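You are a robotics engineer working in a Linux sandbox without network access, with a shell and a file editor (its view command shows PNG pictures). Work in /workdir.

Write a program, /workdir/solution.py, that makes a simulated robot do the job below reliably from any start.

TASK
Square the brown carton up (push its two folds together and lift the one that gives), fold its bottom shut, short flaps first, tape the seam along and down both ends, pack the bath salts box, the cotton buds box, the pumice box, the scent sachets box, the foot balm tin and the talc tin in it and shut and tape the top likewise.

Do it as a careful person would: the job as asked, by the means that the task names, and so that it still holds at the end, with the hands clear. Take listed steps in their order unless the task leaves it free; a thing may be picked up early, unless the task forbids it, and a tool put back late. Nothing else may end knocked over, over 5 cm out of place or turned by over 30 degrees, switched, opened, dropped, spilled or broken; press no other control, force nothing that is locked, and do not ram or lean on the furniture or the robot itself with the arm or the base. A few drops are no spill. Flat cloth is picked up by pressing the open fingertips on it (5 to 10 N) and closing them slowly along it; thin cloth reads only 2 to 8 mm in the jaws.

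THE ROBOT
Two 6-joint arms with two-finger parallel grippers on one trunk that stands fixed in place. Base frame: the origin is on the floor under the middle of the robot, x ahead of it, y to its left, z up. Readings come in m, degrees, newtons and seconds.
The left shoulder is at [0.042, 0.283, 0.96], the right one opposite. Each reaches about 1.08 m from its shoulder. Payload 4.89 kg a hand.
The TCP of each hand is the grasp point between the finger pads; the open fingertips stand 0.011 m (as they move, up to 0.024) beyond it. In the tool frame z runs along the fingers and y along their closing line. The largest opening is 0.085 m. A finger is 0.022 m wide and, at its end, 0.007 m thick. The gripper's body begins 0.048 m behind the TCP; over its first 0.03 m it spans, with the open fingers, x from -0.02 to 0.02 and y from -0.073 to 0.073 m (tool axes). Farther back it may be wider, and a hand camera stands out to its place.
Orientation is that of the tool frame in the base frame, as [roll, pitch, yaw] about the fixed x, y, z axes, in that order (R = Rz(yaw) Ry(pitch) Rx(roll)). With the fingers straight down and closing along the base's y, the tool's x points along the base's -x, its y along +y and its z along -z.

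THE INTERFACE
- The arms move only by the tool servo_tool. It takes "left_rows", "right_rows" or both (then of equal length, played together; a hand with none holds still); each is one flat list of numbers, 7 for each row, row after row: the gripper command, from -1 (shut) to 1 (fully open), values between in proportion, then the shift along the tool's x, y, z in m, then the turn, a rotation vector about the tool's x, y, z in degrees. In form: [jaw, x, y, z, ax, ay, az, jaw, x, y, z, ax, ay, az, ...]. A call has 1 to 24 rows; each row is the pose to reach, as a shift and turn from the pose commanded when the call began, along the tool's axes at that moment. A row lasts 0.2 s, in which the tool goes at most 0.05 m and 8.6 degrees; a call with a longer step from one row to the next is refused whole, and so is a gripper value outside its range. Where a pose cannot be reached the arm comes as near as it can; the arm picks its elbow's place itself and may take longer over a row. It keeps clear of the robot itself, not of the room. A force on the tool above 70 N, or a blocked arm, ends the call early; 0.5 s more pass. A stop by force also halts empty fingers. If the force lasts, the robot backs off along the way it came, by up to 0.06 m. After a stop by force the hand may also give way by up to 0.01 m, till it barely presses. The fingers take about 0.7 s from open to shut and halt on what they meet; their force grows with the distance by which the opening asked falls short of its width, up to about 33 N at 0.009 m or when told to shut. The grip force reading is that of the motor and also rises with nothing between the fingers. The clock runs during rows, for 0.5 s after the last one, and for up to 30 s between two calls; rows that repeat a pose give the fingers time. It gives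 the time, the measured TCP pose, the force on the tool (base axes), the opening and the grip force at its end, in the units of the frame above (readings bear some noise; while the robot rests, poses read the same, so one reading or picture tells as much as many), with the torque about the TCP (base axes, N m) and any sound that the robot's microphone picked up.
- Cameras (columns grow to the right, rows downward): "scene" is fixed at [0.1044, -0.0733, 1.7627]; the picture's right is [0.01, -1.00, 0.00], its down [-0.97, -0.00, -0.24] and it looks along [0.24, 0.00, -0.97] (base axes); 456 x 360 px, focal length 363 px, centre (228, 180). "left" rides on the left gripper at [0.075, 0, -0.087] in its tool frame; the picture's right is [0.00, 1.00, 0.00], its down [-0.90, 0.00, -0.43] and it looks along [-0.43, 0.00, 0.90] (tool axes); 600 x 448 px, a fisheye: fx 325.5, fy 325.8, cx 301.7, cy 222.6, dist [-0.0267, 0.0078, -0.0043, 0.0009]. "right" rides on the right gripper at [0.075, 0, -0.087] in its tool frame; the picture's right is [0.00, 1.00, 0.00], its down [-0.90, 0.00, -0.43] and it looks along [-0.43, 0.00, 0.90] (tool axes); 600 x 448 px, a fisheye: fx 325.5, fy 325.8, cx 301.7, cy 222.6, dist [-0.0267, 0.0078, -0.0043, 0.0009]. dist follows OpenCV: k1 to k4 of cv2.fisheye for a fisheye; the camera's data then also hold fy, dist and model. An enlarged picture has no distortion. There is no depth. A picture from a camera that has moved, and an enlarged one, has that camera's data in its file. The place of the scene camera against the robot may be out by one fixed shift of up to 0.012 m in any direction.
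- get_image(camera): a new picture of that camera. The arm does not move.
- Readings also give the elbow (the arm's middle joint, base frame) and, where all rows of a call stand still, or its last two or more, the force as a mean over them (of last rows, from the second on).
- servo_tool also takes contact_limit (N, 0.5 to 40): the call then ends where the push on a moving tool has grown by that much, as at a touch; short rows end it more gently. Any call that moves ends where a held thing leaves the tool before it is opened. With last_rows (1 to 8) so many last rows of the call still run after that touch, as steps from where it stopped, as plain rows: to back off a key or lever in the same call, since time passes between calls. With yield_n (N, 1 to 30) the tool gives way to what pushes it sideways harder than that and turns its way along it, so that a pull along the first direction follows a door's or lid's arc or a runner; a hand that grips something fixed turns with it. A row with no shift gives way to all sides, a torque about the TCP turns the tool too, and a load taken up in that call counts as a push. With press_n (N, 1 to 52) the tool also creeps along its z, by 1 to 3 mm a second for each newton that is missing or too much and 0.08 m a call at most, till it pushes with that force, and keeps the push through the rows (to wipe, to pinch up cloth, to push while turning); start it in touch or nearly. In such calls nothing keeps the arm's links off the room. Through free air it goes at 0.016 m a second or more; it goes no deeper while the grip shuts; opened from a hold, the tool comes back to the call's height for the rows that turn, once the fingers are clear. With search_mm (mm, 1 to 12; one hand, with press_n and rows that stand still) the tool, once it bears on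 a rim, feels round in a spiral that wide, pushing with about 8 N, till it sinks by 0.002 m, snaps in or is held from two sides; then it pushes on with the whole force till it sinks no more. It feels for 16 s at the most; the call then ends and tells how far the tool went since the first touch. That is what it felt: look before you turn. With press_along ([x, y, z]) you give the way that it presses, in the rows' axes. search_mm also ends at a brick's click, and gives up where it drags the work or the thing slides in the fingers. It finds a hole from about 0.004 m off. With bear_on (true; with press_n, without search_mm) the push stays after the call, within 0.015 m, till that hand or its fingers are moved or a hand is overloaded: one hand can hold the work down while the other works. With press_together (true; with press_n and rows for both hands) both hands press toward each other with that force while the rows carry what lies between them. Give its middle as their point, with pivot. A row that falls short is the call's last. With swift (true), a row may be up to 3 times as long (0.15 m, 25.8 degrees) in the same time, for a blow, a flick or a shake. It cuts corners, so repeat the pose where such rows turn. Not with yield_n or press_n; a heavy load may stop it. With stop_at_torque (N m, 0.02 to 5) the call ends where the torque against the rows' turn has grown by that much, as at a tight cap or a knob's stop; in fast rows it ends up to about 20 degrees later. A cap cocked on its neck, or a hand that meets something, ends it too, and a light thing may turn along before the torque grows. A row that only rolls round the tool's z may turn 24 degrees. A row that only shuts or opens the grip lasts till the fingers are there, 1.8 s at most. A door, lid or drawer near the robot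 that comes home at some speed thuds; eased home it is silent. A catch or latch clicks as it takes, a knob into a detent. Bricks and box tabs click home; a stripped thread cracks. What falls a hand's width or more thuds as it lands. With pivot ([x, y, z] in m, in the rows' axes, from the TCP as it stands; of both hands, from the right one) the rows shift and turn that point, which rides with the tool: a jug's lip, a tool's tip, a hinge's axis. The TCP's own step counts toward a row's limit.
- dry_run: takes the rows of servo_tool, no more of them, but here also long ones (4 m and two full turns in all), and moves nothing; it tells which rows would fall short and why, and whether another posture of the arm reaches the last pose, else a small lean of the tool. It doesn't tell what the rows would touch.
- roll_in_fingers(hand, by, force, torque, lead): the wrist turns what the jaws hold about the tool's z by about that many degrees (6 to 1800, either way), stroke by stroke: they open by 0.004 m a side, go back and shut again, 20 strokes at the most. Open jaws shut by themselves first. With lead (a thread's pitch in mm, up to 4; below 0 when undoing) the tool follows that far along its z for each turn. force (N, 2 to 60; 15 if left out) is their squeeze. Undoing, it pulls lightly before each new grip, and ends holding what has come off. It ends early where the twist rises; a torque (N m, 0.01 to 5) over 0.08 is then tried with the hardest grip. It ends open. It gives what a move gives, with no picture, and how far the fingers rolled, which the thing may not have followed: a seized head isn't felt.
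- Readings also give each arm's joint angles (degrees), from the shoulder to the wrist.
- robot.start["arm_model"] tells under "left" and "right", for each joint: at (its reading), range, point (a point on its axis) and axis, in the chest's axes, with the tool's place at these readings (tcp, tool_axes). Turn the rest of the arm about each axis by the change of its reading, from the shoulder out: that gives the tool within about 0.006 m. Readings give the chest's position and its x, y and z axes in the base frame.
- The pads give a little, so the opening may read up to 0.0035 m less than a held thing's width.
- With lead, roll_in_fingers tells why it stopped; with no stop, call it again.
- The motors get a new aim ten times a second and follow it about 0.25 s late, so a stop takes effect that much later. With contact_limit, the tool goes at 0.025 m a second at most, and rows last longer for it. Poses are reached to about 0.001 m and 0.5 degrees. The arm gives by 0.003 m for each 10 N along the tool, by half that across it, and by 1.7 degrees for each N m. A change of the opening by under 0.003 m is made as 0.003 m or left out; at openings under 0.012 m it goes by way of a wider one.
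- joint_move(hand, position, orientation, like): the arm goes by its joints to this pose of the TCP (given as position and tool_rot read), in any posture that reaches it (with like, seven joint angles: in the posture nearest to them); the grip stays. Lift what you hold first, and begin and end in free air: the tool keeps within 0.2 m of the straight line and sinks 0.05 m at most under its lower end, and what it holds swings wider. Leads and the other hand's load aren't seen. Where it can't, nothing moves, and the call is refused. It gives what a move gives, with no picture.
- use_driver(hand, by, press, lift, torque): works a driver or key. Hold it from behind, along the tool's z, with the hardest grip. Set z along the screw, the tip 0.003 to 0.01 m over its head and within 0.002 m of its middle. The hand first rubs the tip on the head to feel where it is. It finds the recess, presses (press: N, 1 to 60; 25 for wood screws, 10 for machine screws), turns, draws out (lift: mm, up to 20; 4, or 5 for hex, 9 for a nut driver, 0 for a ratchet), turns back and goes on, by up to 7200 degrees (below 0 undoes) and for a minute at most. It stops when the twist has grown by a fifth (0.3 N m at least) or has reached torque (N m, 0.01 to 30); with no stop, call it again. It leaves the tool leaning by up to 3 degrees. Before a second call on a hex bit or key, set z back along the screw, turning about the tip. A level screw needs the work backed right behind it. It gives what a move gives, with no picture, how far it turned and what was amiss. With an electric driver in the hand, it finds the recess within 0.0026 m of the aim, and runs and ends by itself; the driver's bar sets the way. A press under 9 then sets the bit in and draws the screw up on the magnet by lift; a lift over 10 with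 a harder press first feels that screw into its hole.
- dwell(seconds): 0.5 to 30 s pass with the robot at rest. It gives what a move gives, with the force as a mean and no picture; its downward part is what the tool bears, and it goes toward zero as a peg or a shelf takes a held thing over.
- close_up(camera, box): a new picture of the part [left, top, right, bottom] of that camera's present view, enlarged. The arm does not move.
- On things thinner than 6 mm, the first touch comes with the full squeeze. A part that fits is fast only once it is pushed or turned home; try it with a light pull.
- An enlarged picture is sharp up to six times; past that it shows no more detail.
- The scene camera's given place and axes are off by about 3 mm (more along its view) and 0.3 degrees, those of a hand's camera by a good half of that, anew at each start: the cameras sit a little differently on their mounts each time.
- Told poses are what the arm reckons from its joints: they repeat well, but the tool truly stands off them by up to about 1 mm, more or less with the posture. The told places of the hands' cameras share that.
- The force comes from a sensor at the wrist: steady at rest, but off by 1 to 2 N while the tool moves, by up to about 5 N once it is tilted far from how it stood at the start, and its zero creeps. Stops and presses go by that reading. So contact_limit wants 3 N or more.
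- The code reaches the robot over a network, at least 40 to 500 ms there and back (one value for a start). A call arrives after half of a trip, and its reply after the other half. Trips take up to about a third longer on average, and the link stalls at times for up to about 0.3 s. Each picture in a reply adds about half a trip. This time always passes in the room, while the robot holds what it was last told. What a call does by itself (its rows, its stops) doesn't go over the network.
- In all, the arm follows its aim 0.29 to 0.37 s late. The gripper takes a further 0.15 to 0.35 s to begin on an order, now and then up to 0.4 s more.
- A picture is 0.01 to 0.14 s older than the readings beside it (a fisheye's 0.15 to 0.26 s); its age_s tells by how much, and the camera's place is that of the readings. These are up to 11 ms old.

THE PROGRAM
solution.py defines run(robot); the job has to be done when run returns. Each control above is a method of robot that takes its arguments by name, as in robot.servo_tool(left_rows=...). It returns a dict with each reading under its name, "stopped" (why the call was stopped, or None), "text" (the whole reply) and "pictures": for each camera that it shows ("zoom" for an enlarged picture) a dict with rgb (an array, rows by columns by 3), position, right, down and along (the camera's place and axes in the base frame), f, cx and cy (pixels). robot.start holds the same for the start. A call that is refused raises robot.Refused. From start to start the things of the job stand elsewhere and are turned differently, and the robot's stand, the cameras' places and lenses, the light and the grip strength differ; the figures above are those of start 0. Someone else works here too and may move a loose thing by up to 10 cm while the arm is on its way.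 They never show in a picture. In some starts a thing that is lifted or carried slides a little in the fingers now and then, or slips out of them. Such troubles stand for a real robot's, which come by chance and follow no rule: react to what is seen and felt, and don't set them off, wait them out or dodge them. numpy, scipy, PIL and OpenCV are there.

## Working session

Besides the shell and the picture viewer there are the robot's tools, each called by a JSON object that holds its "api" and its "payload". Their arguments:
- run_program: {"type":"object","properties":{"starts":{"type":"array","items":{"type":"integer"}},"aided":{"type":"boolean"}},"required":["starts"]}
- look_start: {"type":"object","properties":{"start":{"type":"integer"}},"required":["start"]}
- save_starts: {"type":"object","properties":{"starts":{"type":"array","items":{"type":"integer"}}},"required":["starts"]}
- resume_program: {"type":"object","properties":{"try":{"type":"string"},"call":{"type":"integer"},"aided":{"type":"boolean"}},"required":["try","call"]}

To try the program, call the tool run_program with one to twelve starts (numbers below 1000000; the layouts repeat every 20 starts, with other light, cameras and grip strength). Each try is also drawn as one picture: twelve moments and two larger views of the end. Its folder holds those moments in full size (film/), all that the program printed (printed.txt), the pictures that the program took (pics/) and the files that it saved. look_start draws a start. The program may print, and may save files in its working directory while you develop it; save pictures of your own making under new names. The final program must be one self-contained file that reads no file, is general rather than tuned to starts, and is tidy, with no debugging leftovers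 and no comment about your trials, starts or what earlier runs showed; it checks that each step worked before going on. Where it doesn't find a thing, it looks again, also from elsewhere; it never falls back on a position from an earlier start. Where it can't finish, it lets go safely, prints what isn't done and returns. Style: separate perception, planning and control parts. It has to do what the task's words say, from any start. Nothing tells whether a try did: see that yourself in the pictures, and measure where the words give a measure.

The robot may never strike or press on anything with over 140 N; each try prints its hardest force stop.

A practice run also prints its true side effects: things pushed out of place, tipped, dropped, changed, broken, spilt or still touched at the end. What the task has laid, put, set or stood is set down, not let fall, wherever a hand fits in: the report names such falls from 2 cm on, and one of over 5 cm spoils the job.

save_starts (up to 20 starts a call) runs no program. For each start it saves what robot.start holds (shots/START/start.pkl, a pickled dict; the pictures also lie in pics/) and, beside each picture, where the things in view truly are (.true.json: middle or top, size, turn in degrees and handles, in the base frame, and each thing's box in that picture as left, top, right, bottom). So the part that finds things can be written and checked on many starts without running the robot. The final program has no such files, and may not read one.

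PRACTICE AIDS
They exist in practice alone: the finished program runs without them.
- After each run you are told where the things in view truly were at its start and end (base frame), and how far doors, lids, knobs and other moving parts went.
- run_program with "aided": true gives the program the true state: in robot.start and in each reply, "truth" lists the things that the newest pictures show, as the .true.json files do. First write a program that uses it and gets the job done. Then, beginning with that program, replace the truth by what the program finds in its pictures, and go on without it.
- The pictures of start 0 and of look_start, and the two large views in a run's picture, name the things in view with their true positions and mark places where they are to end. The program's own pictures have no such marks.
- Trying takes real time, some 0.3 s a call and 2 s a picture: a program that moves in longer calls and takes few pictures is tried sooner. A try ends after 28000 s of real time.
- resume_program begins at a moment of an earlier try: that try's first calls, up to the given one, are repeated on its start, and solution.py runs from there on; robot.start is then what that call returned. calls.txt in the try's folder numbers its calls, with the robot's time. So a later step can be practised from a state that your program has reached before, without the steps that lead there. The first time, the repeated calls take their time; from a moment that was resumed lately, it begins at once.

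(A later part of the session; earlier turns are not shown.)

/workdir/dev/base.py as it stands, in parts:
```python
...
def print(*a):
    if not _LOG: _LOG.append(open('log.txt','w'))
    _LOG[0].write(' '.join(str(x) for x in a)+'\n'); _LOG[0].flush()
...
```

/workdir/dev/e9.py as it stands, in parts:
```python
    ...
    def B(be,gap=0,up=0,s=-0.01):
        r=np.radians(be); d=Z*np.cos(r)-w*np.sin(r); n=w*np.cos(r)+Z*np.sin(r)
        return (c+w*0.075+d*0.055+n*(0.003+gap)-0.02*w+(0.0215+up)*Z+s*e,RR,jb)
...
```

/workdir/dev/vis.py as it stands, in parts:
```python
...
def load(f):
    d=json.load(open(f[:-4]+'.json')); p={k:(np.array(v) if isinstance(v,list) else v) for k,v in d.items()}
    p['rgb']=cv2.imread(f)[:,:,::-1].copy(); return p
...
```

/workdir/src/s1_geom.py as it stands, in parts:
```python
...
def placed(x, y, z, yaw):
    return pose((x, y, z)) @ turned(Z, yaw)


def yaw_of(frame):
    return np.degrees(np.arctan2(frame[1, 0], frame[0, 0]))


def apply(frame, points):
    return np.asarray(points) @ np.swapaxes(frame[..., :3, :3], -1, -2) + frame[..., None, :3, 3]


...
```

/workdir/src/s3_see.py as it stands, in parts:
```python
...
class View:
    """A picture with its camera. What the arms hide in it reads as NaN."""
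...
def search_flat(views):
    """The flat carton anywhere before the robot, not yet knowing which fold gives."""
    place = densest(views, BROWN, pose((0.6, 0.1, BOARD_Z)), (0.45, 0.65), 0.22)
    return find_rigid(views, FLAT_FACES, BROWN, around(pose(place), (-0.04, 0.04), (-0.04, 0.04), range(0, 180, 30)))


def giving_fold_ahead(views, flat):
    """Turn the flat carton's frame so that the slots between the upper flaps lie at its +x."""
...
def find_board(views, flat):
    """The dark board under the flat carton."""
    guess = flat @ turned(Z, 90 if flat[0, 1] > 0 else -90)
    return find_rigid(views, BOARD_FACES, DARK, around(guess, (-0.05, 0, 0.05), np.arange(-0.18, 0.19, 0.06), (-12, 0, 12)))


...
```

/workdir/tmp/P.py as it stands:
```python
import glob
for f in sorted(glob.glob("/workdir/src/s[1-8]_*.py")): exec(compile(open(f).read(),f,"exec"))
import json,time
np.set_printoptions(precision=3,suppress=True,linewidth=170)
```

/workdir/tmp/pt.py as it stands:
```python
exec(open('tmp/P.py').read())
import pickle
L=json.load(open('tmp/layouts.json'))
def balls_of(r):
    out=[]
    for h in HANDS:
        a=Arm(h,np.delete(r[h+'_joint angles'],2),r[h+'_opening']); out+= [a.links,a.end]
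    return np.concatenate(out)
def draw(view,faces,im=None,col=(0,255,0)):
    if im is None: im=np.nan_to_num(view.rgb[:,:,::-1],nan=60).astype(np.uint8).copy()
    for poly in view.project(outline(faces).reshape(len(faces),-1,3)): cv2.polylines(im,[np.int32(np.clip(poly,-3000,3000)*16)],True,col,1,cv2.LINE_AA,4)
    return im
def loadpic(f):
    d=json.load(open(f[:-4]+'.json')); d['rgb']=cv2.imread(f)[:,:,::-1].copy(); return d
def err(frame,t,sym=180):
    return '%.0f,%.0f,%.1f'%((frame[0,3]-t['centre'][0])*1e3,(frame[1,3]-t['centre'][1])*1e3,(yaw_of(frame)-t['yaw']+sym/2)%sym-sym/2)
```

View /workdir/runs/032_start5/film.png

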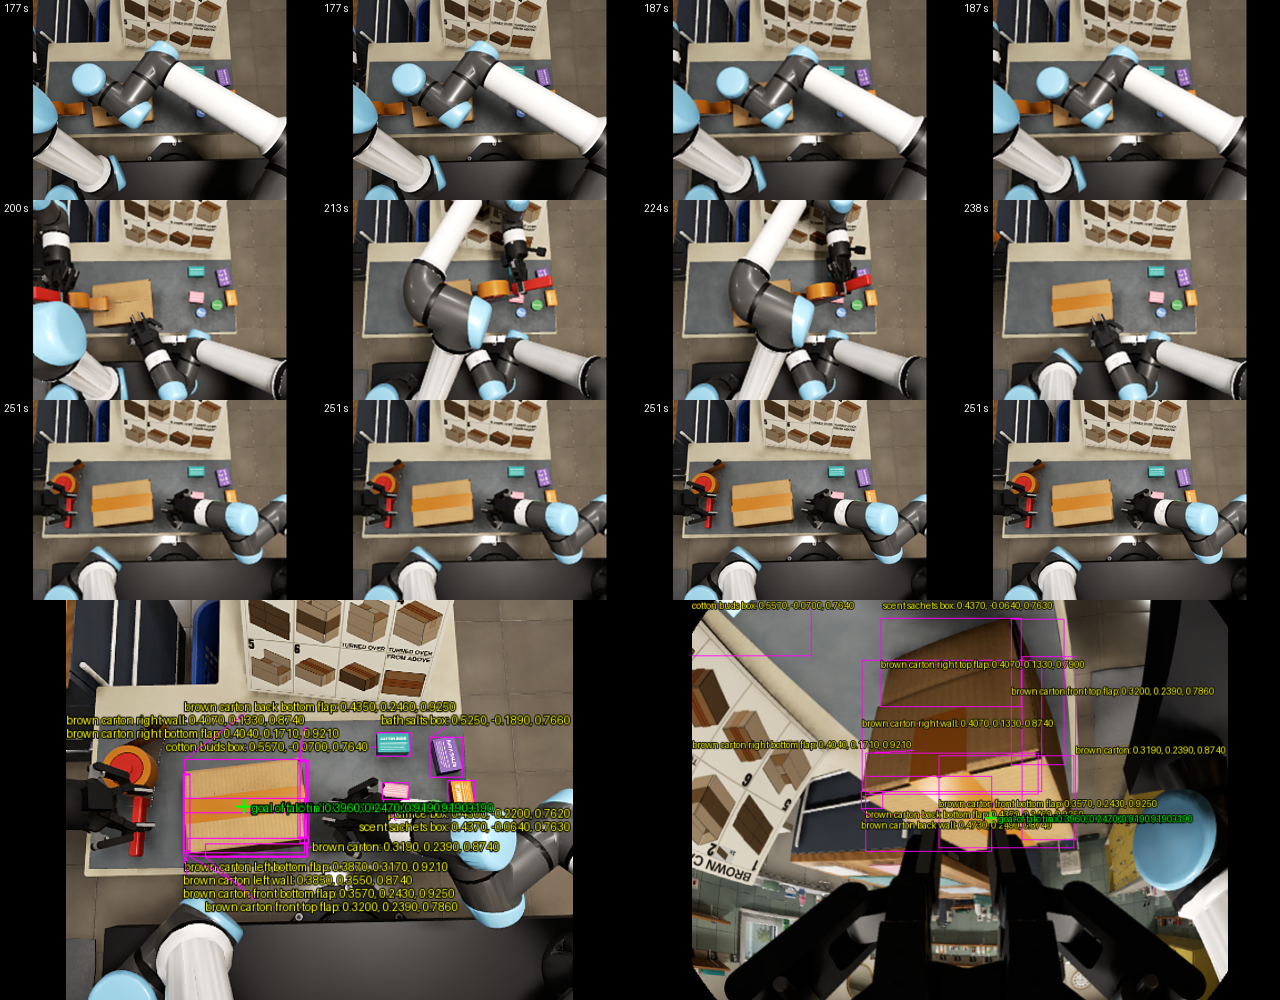

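```bash
cd /workdir && cat > tmp/tab.py <<'EOF'
exec(open('tmp/pt.py').read())
out={}
for k in range(20):
    T=L[str(k)]
    s=pickle.load(open(f'shots/{k}/start.pkl','rb')); Bs=balls_of(s); V=[View(p,Bs) for p in s['pictures'].values()]; sc=[v for v in V if v.warp is None]
    f=search_flat(sc); flat=giving_fold_ahead(V,f.thing); bb=find_board(sc,flat).thing
    if 'packing board' in T:
        b=T['packing board']; B=placed(*b['centre'][:2],BOARD_Z,b['yaw']+90)
    else: B=bb
    I=np.linalg.inv(B); fl=I@flat
    s='%2d B(%.3f,%.3f,%d) flat(%d,%d,%d)'%(k,*B[:2,3],round(yaw_of(B)),fl[0,3]*1e3,fl[1,3]*1e3,yaw_of(fl))
    out[k]=dict(board=B.tolist(),flat=flat.tolist())
    for n in ['red tape gun','carton leaflet']+list(GOODS):
        if n in T:
            p=apply(I,[T[n]['centre']])[0]; s+=' %s(%d,%d,%d)'%(n.split()[-2][:3],p[0]*1e3,p[1]*1e3,(T[n]['yaw']-yaw_of(B)+90)%180-90)
        else: s+=' -'
    print(s)
json.dump(out,open('tmp/bf.json','w'))
print(sorted(set(n for k in L for n in L[k])))
s=pickle.load(open('shots/0/start.pkl','rb')); print(s.keys()); print(s['text'][:1500])
for k in range(20):
    s=pickle.load(open(f'shots/{k}/start.pkl','rb')); print(k,s['left_position'],s['right_position'],s['chest position'],s['left_joint angles'],s['right_joint angles'])
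EOF
python3 tmp/tab.py
```

```text
 0 B(0.405,0.095,0) flat(0,-5,89) tap(1,326,-2) car(318,-159,-88) sal(-3,-251,8) bud(111,-270,-55) pum(-148,-378,89) sac(10,-407,-7) bal(-71,-388,-70) tal(-114,-298,19)
 1 B(0.455,0.195,0) flat(-27,-1,78) tap(2,327,-2) car(313,-88,-87) sal(119,-373,7) bud(132,-285,-13) pum(13,-361,37) sac(-39,-257,24) bal(-155,-374,-42) tal(-141,-272,-19)
 2 B(0.672,0.099,-45) flat(-8,1,90) - car(312,-175,83) sal(125,-391,6) bud(105,-258,-90) pum(4,-369,-90) sac(4,-262,-90) bal(-140,-346,-55) tal(-153,-258,58)
 3 B(0.455,0.195,0) flat(-5,49,-102) tap(2,327,-2) car(296,-196,-88) sal(-6,-392,78) bud(105,-258,-90) pum(-91,-310,-49) sac(-8,-199,41) bal(-99,-408,-15) tal(-114,-226,-25)
 4 B(0.555,0.186,0) flat(-8,-9,89) tap(3,335,-2) - sal(-135,-367,57) bud(103,-249,89) pum(195,-397,3) sac(18,-259,-54) bal(-20,-345,0) tal(-135,-270,-34)
 5 B(0.467,0.196,0) flat(-9,-11,90) tap(-9,320,-1) car(305,-147,83) sal(60,-384,10) bud(91,-264,-89) pum(-34,-414,6) sac(-28,-259,82) bal(-66,-348,80) tal(-98,-274,67)
 6 B(0.663,0.101,-46) flat(-20,-12,89) - car(323,-155,-90) sal(104,-370,-90) bud(91,-275,23) pum(-23,-329,-1) sac(3,-262,-90) bal(-134,-372,-62) tal(-91,-235,-45)
 7 B(0.813,0.106,-45) flat(-9,-8,90) - car(334,-209,89) sal(119,-403,9) bud(129,-256,63) pum(12,-374,-89) sac(14,-284,88) bal(-102,-405,75) tal(-116,-304,-79)
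 8 B(0.455,0.195,0) flat(-10,-3,89) tap(2,327,-2) car(290,-155,88) sal(105,-370,-90) bud(130,-286,-16) pum(-14,-360,-19) sac(-12,-236,87) bal(-119,-335,14) tal(-136,-258,-65)
 9 B(0.445,0.247,0) flat(-9,-13,89) tap(12,325,-2) car(317,-142,82) sal(147,-387,85) bud(107,-232,13) pum(57,-371,-50) sac(11,-244,-81) bal(-77,-397,-36) tal(-149,-315,6)
10 B(0.731,0.150,-46) flat(-10,-85,90) - car(330,-233,-86) sal(83,-439,2) bud(102,-343,-89) pum(4,-456,-89) sac(13,-350,-89) bal(-77,-458,-19) tal(-127,-383,-81)
11 B(0.498,0.170,1) flat(-9,-6,90) tap(8,344,-2) - sal(110,-352,89) bud(141,-259,7) pum(42,-374,78) sac(10,-244,89) bal(-62,-365,-57) tal(-84,-215,50)
12 B(0.395,0.194,0) flat(-8,-9,90) tap(13,327,-2) car(339,-137,-88) sal(94,-352,5) bud(145,-239,-63) pum(12,-369,89) sac(34,-259,3) bal(-137,-397,78) tal(-130,-256,34)
13 B(0.393,0.133,1) flat(-12,-19,90) tap(0,331,-2) car(332,-124,-85) sal(80,-330,1) bud(50,-240,-89) pum(-22,-332,9) sac(-79,-248,-53) bal(-45,-404,-6) tal(-163,-285,62)
14 B(0.672,0.099,-45) flat(-11,0,90) tap(1,326,-2) car(331,-185,88) sal(104,-370,-90) bud(120,-242,1) pum(-39,-373,64) sac(35,-281,12) bal(-151,-376,3) tal(-125,-245,-35)
15 B(0.455,0.045,0) flat(-9,-15,90) - - sal(-139,-248,-85) bud(138,-356,-64) pum(-21,-403,21) sac(5,-262,-90) bal(-155,-395,-30) tal(-62,-303,65)
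16 B(0.555,0.195,0) flat(-14,-9,90) tap(2,327,-2) - sal(104,-370,-90) bud(130,-272,-73) pum(5,-370,-90) sac(32,-260,-7) bal(-96,-411,-90) tal(-49,-278,-66)
17 B(0.442,0.087,0) flat(6,-1,89) tap(3,326,-2) car(333,-177,-88) sal(123,-354,-56) bud(103,-259,-90) pum(-56,-385,86) sac(0,-239,67) bal(-74,-247,-90) tal(-150,-275,49)
18 B(0.444,0.040,0) flat(-12,-4,89) tap(3,327,-2) car(323,-133,-85) sal(123,-357,-66) bud(126,-263,-12) pum(-26,-383,86) sac(3,-262,-90) bal(-66,-303,-21) tal(-160,-267,-41)
19 B(0.405,0.095,0) flat(0,-21,90) - car(302,-155,-87) sal(104,-370,-90) bud(104,-258,-90) pum(4,-370,-90) sac(4,-262,-90) bal(-157,-340,-33) tal(-89,-241,-11)
['bath salts box', 'brown carton', 'brown carton back bottom flap', 'brown carton back top flap', 'brown carton back wall', 'brown carton front bottom flap', 'brown carton front top flap', 'brown carton inside', 'brown carton left bottom flap', 'brown carton left top flap', 'brown carton left wall', 'brown carton right bottom flap', 'brown carton right top flap', 'brown carton right wall', 'carton leaflet', 'cotton buds box', 'foot balm tin', 'packing board', 'pumice box', 'red tape gun', 'scent sachets box', 'talc tin']
dict_keys(['stopped', 'text', 'time_s', 'left_position', 'left_tool_rot', 'left_ft_force', 'left_wrist_torque', 'left_opening', 'left_grasp_force', 'left_joint angles', 'left_elbow', 'right_position', 'right_tool_rot', 'right_ft_force', 'right_wrist_torque', 'right_opening', 'right_grasp_force', 'right_joint angles', 'right_elbow', 'chest position', 'chest axes', 'pictures', 'arm_model'])
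time_s: 0.0
left_position: [0.666, 0.205, 0.9835]
left_tool_rot: [179.7, 0.0, -179.6]
left_ft_force: [0.0, 0.0, 0.0]
left_wrist_torque: [0.0, 0.0, 0.0]
left_opening: 0.0853
left_grasp_force: 0.0
left_joint angles: [7.6, 22.0, 0.0, 87.1, 109.1, 90.3, 8.0]
left_elbow: [0.2169, 0.3919, 1.3539]
right_position: [0.6263, -0.3499, 1.017]
right_tool_rot: [-179.9, 0.0, -180.0]
right_ft_force: [0.0, 0.0, 0.0]
right_wrist_torque: [0.0, 0.0, 0.0]
right_opening: 0.0853
right_grasp_force: 0.0
right_joint angles: [-6.5, 11.0, 0.0, 96.6, 107.6, 90.1, -6.5]
right_elbow: [0.141, -0.4221, 1.377]
chest position: [0.0, 0.0001, 0.96]
chest axes: [[1.0, 0.0004, 0.0], [-0.0004, 1.0, 0.0], [0.0, 0.0, 1.0]]
0 [0.666, 0.205, 0.9835] [0.6263, -0.3499, 1.017] [0.0, 0.0001, 0.96] [7.6, 22.0, 0.0, 87.1, 109.1, 90.3, 8.0] [-6.5, 11.0, 0.0, 96.6, 107.6, 90.1, -6.5]
1 [0.6349, 0.4044, 0.9891] [0.5314, -0.1787, 1.0338] [0.0, -0.0001, 0.96] [-11.9, 12.8, 0.0, 98.7, 111.5, 90.0, -11.8] [12.5, 4.8, 0.0, 101.2, 106.0, 90.0, 12.4]
2 [0.569, 0.2206, 0.9956] [0.6701, -0.2774, 1.0096] [-0.0, 0.0001, 0.9601] [7.2, 8.8, 0.0, 102.5, 111.2, 90.0, 7.2] [0.8, 18.7, 0.0, 87.7, 106.5, 90.0, 0.9]
3 [0.6409, 0.2978, 1.0085] [0.6107, -0.2592, 1.0081] [-0.0002, 0.0001, 0.96] [-1.2, 14.4, 0.0, 93.6, 108.0, 89.9, -1.2] [2.8, 11.8, 0.0, 97.0, 108.8, 90.0, 2.8]
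4 [0.5974, 0.4372, 1.0301] [0.5465, -0.1273, 1.0291] [0.0001, 0.0001, 0.96] [-16.3, 6.0, 0.0, 100.4, 106.4, 90.0, -16.3] [17.4, 10.1, 0.0, 95.8, 106.0, 90.1, 17.4]
5 [0.6289, 0.4177, 1.045] [0.5444, -0.1338, 1.0409] [-0.0, -0.0001, 0.96] [-13.4, 9.7, 0.0, 93.8, 103.5, 90.0, -13.4] [16.8, 9.0, 0.0, 95.3, 104.3, 90.0, 16.8]
6 [0.6224, 0.3226, 1.0588] [0.6016, -0.2119, 1.0892] [0.0, 0.0, 0.96] [-3.7, 9.6, 0.0, 92.0, 101.6, 90.1, -3.8] [7.7, 10.2, 0.0, 86.6, 96.9, 90.0, 7.7]
7 [0.6613, 0.3149, 1.0691] [0.6896, -0.2004, 0.9876] [-0.0002, 0.0001, 0.9599] [-2.8, 14.7, 0.0, 84.1, 98.8, 90.0, -2.8] [7.7, 24.9, 0.0, 82.3, 107.2, 90.0, 7.7]
8 [0.557, 0.3744, 1.076] [0.5472, -0.122, 1.0769] [0.0001, -0.0, 0.96] [-10.3, -0.7, 0.0, 100.5, 99.8, 90.1, -10.4] [17.9, 9.2, 0.0, 89.7, 98.9, 90.0, 17.9]
9 [0.5507, 0.4834, 1.078] [0.5525, -0.093, 0.9931] [-0.0, -0.0003, 0.9598] [-23.1, -1.4, 0.0, 100.9, 99.5, 90.0, -23.1] [20.5, 14.7, 0.0, 95.6, 110.3, 90.0, 20.5]
10 [0.6744, 0.3519, 1.0906] [0.523, -0.2022, 1.0406] [-0.0, -0.0, 0.96] [-6.2, 15.4, 0.0, 80.0, 95.4, 90.0, -6.2] [10.0, 2.1, 0.0, 103.1, 105.2, 90.0, 10.0]
11 [0.5854, 0.3967, 1.0828] [0.554, -0.0854, 1.0241] [-0.0002, 0.0001, 0.9601] [-12.2, 2.9, 0.0, 95.8, 98.7, 90.1, -12.3] [21.1, 14.2, 0.0, 91.5, 105.7, 90.0, 21.1]
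12 [0.6707, 0.3964, 0.9888] [0.5584, -0.0465, 1.0032] [0.0, 0.0, 0.96] [-10.5, 17.5, 0.0, 92.6, 110.1, 90.0, -10.4] [24.4, 18.5, 0.0, 89.0, 107.5, 90.0, 24.4]
13 [0.6957, 0.3222, 1.0245] [0.5803, -0.2069, 1.0091] [0.0001, 0.0, 0.96] [-3.3, 20.4, 0.0, 83.2, 103.6, 90.0, -3.3] [8.5, 10.2, 0.0, 98.7, 108.9, 90.1, 8.4]
14 [0.6588, 0.3191, 1.0251] [0.624, -0.1554, 1.0679] [-0.0002, 0.0001, 0.9599] [-3.2, 15.5, 0.0, 89.6, 105.1, 90.0, -3.2] [12.7, 16.5, 0.0, 81.9, 98.5, 90.0, 12.8]
15 [0.544, 0.1356, 0.987] [0.5563, -0.4321, 1.0211] [0.0001, 0.0002, 0.9598] [16.6, 11.1, 0.0, 101.0, 112.1, 90.0, 16.6] [-17.1, 0.8, 0.0, 107.3, 108.1, 90.0, -17.1]
16 [0.5543, 0.3921, 1.0087] [0.5483, -0.1169, 1.0376] [-0.0, -0.0001, 0.96] [-12.5, 1.1, 0.0, 108.9, 110.0, 90.0, -12.4] [18.3, 10.7, 0.0, 93.7, 104.4, 90.0, 18.3]
17 [0.5957, 0.2037, 0.996] [0.5952, -0.2235, 1.0563] [0.0002, 0.0001, 0.9601] [8.6, 12.8, 0.0, 97.6, 110.4, 90.0, 8.6] [6.6, 9.6, 0.0, 92.3, 101.9, 90.0, 6.6]
18 [0.6254, 0.2066, 1.0647] [0.5616, -0.409, 1.0305] [-0.0, 0.0001, 0.96] [7.9, 14.0, 0.0, 85.6, 99.6, 90.0, 7.9] [-14.3, 1.0, 0.0, 105.7, 106.9, 89.8, -14.2]
19 [0.603, 0.189, 1.0149] [0.4965, -0.2609, 1.0806] [0.0001, -0.0001, 0.96] [9.9, 13.6, 0.0, 93.6, 107.2, 90.0, 9.9] [3.3, -5.7, 0.0, 104.6, 98.8, 90.0, 3.3]
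```

```bash
cd /workdir && cat runs/032_start5/log.txt | cut -c1-230 | head -70; grep -h "stopped in\|STOP" runs/0*/log.txt | cut -c1-160 | sort | uniq -c | sort -rn | head; python3 - <<'EOF'
import json
L=json.load(open('/workdir/tmp/layouts.json'))
for k in ('3','14','2','10'):
    print(k,[(n,v.get('centre'),v.get('yaw')) for n,v in L[k].items() if n.startswith('brown') and ('wall' in n or n=='brown carton')])
EOF
```

```text
bear r [398.0 268.9 946.4] e [0.0 0.0 0.0] 0.0 F [-0.7 0.5 17.0] T [-0.07 0.11 0.04] o42.8 4.4
free cmd [-140.    0.  -56.] is [-138.9   -1.7  -55.1] F [0. 0. 0.] M 0.0 R [-0.  -0.1 23. ] o 0.0221
press cmd [-121.     0.   -50.1] is [-124.3   -1.8  -52.9] F [-7.1  0.8 -0.1] M 0.76 R [ 0.7 -0.2 23.2] o 0.0221
  MSG heard: rip
wall cmd [-121.     0.     0.9] is [-123.9   -1.    -1.9] F [-4.8  0.8 -1.2] M 0.67 R [ 1.3  0.1 22.9] o 0.0221
  MSG heard: rip
over cmd [-114.4    0.     9.7] is [-110.9   -1.7   14.6] F [-3.3  0.6 10. ] M -0.46 R [ 0.5  0.  23.1] o 0.0221
  MSG heard: rip
top cmd [-66.4  -0.    9.7] is [-61.6  -1.4  14.6] F [-1.3  0.1  7.2] M -0.66 R [ 0.1 -0.1 23.1] o 0.0221
STOP stopped in row 3 (right hand): the held thing left the tool; the comma
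left it cmd [-61.3  -1.   14.6] is [-61.3  -1.   14.6] F [-0.2  0.2 -0.2] M -0.22 R [-0.4  0.4  0.4] o 0.0221
bear r [326.3 180.1 945.6] e [0.0 0.0 0.0] 0.0 F [1.4 1.6 23.5] T [-0.03 -0.24 -0.13] o21.6 0.0
held cmd [-61.3  -1.   14.6] is [-61.5  -1.5  15. ] F [-0.2  0.1 -0.4] M -0.19 R [-1.4  1.6 23.5] o 0.0221
  MSG heard: rip, rip
top cmd [13.6 -0.   9.7] is [17.2 -1.6 14.2] F [-0.9  0.6  9.8] M -0.81 R [-2.   0.7 23.6] o 0.0221
  MSG heard: rip, rip
top cmd [99.6 -0.   9.7] is [103.4  -2.1  14. ] F [-0.9  0.2  9.7] M -0.85 R [-1.7  0.9 23.4] o 0.0221
  MSG heard: rip
over cmd [118.1   0.   -2.1] is [126.   -0.8  -9.2] F [ 9.5 -0.1  0.9] M -1.46 R [-2.9  0.5 23.9] o 0.0223
  MSG heard: rip
wall cmd [118.1   0.  -24.1] is [125.5  -0.9 -31. ] F [9.2 0.3 0.9] M -1.43 R [-3.3  0.6 23.8] o 0.0223
  MSG heard: rip
wall cmd [118.1   0.  -50.1] is [125.1  -1.1 -56.7] F [ 8.9 -0.2  1.3] M -1.44 R [-3.6  0.9 23.7] o 0.0223
off cmd [128.  -0. -56.] is [128.2   0.2 -56.4] F [ 0.3  0.4 -0.4] M -0.53 R [-3.3  0.6 23.7] o 0.0223
tilt cmd [132.  -0. -76.] is [131.6  -1.8 -75.1] F [ 0.8  0.3 -0.3] M -0.49 R [-2.8  0.9 23.8] o 0.0221
tilt cmd [144.  -0. -76.] is [144.   -0.7 -76.1] F [ 0.5 -0.1 -0.2] M -0.47 R [-2.2  0.9 23.1] o 0.0221
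out cmd [164.   0. -76.] is [163.7  -1.7 -76.1] F [-0.1  0.5 -0.4] M -0.46 R [-3.2  0.6 23.6] o 0.0221
out cmd [184.   0. -76.] is [183.9  -0.9 -75.9] F [-0.   0.5 -0.3] M -0.45 R [-3.2  0.3 23.6] o 0.0221
out cmd [204.   0. -76.] is [203.9  -1.6 -75.7] F [-0.2  0.2 -0.3] M -0.45 R [-3.   0.6 23.5] o 0.0221
  MSG heard: snap
out cmd [224.  -0. -76.] is [223.2  -2.1 -75.9] F [-0.   0.6  0. ] M -0.45 R [-2.9  0.1 23.8] o 0.0221
  MSG right hand out of reach, approached as far as the arm can: row 1 (row 1: the arm would meet the other arm; short by 0.023 m and 0.0 degrees)
STOP short
A
B
  MSG the left forearm leant on something, up to 33 N
  MSG hardest press of base, trunk or arm so far: 33 N
C [-33.5, 23.0, 0.0, 75.2, 9.4, 116.8, -18.0]
  MSG the left forearm leant on something, up to 30 N
  MSG hardest press of base, trunk or arm so far: 33 N
D [-42.2, -20.4, 0.0, 116.3, 95.8, 90.2, -44.3]
  MSG hardest press of base, trunk or arm so far: 33 N
  MSG hardest press of base, trunk or arm so far: 33 N
STOP stopped in row 1 (left hand): the force on the tool changed by as much
down l [402.6 500.5 777.1] e [0.0 0.0 0.0] 0.0 F [-0.3 0.3 -2.6] T [-0.05 0.21 -0.02] o21.6 37.9
  MSG hardest press of base, trunk or arm so far: 33 N
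  MSG hardest press of base, trunk or arm so far: 33 N
  MSG hardest press of base, trunk or arm so far: 33 N
  MSG hardest press of base, trunk or arm so far: 33 N
    
      9 STOP stopped in row 1 (right hand): the force on the tool changed by as muc
      9 STOP stopped in row 1 (left hand): the force on the tool changed by as much
      5 STOP short
      4 STOP stopped in row 3 (right hand): the held thing left the tool; the comma
      2 STOP stopped in row 3 (left hand): the force on the tool passed its limit a
      1 STOP stopped in row 8 (left hand): the held thing left the tool; the comman
      1 STOP stopped in row 7 (left hand): the force on the tool passed its limit a
      1 STOP stopped in row 6 (left hand): the force on the tool passed its limit a
      1 STOP stopped in row 5 (left hand): the held thing left the tool; the comman
      1 STOP stopped in row 4 (left hand): the held thing left the tool; the comman
3 [('brown carton', [0.434, 0.177, 0.75], 78.0), ('brown carton back wall', [0.465, 0.324, 0.759], None)]
14 [('brown carton left wall', [0.736, 0.177, 0.756], None)]
2 [('brown carton left wall', [0.736, 0.177, 0.756], None), ('brown carton back wall', [0.605, 0.046, 0.759], None), ('brown carton right wall', [0.58, 0.021, 0.752], None)]
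10 [('brown carton right wall', [0.573, 0.015, 0.752], None), ('brown carton back wall', [0.598, 0.04, 0.759], None), ('brown carton left wall', [0.73, 0.17, 0.756], None)]
```

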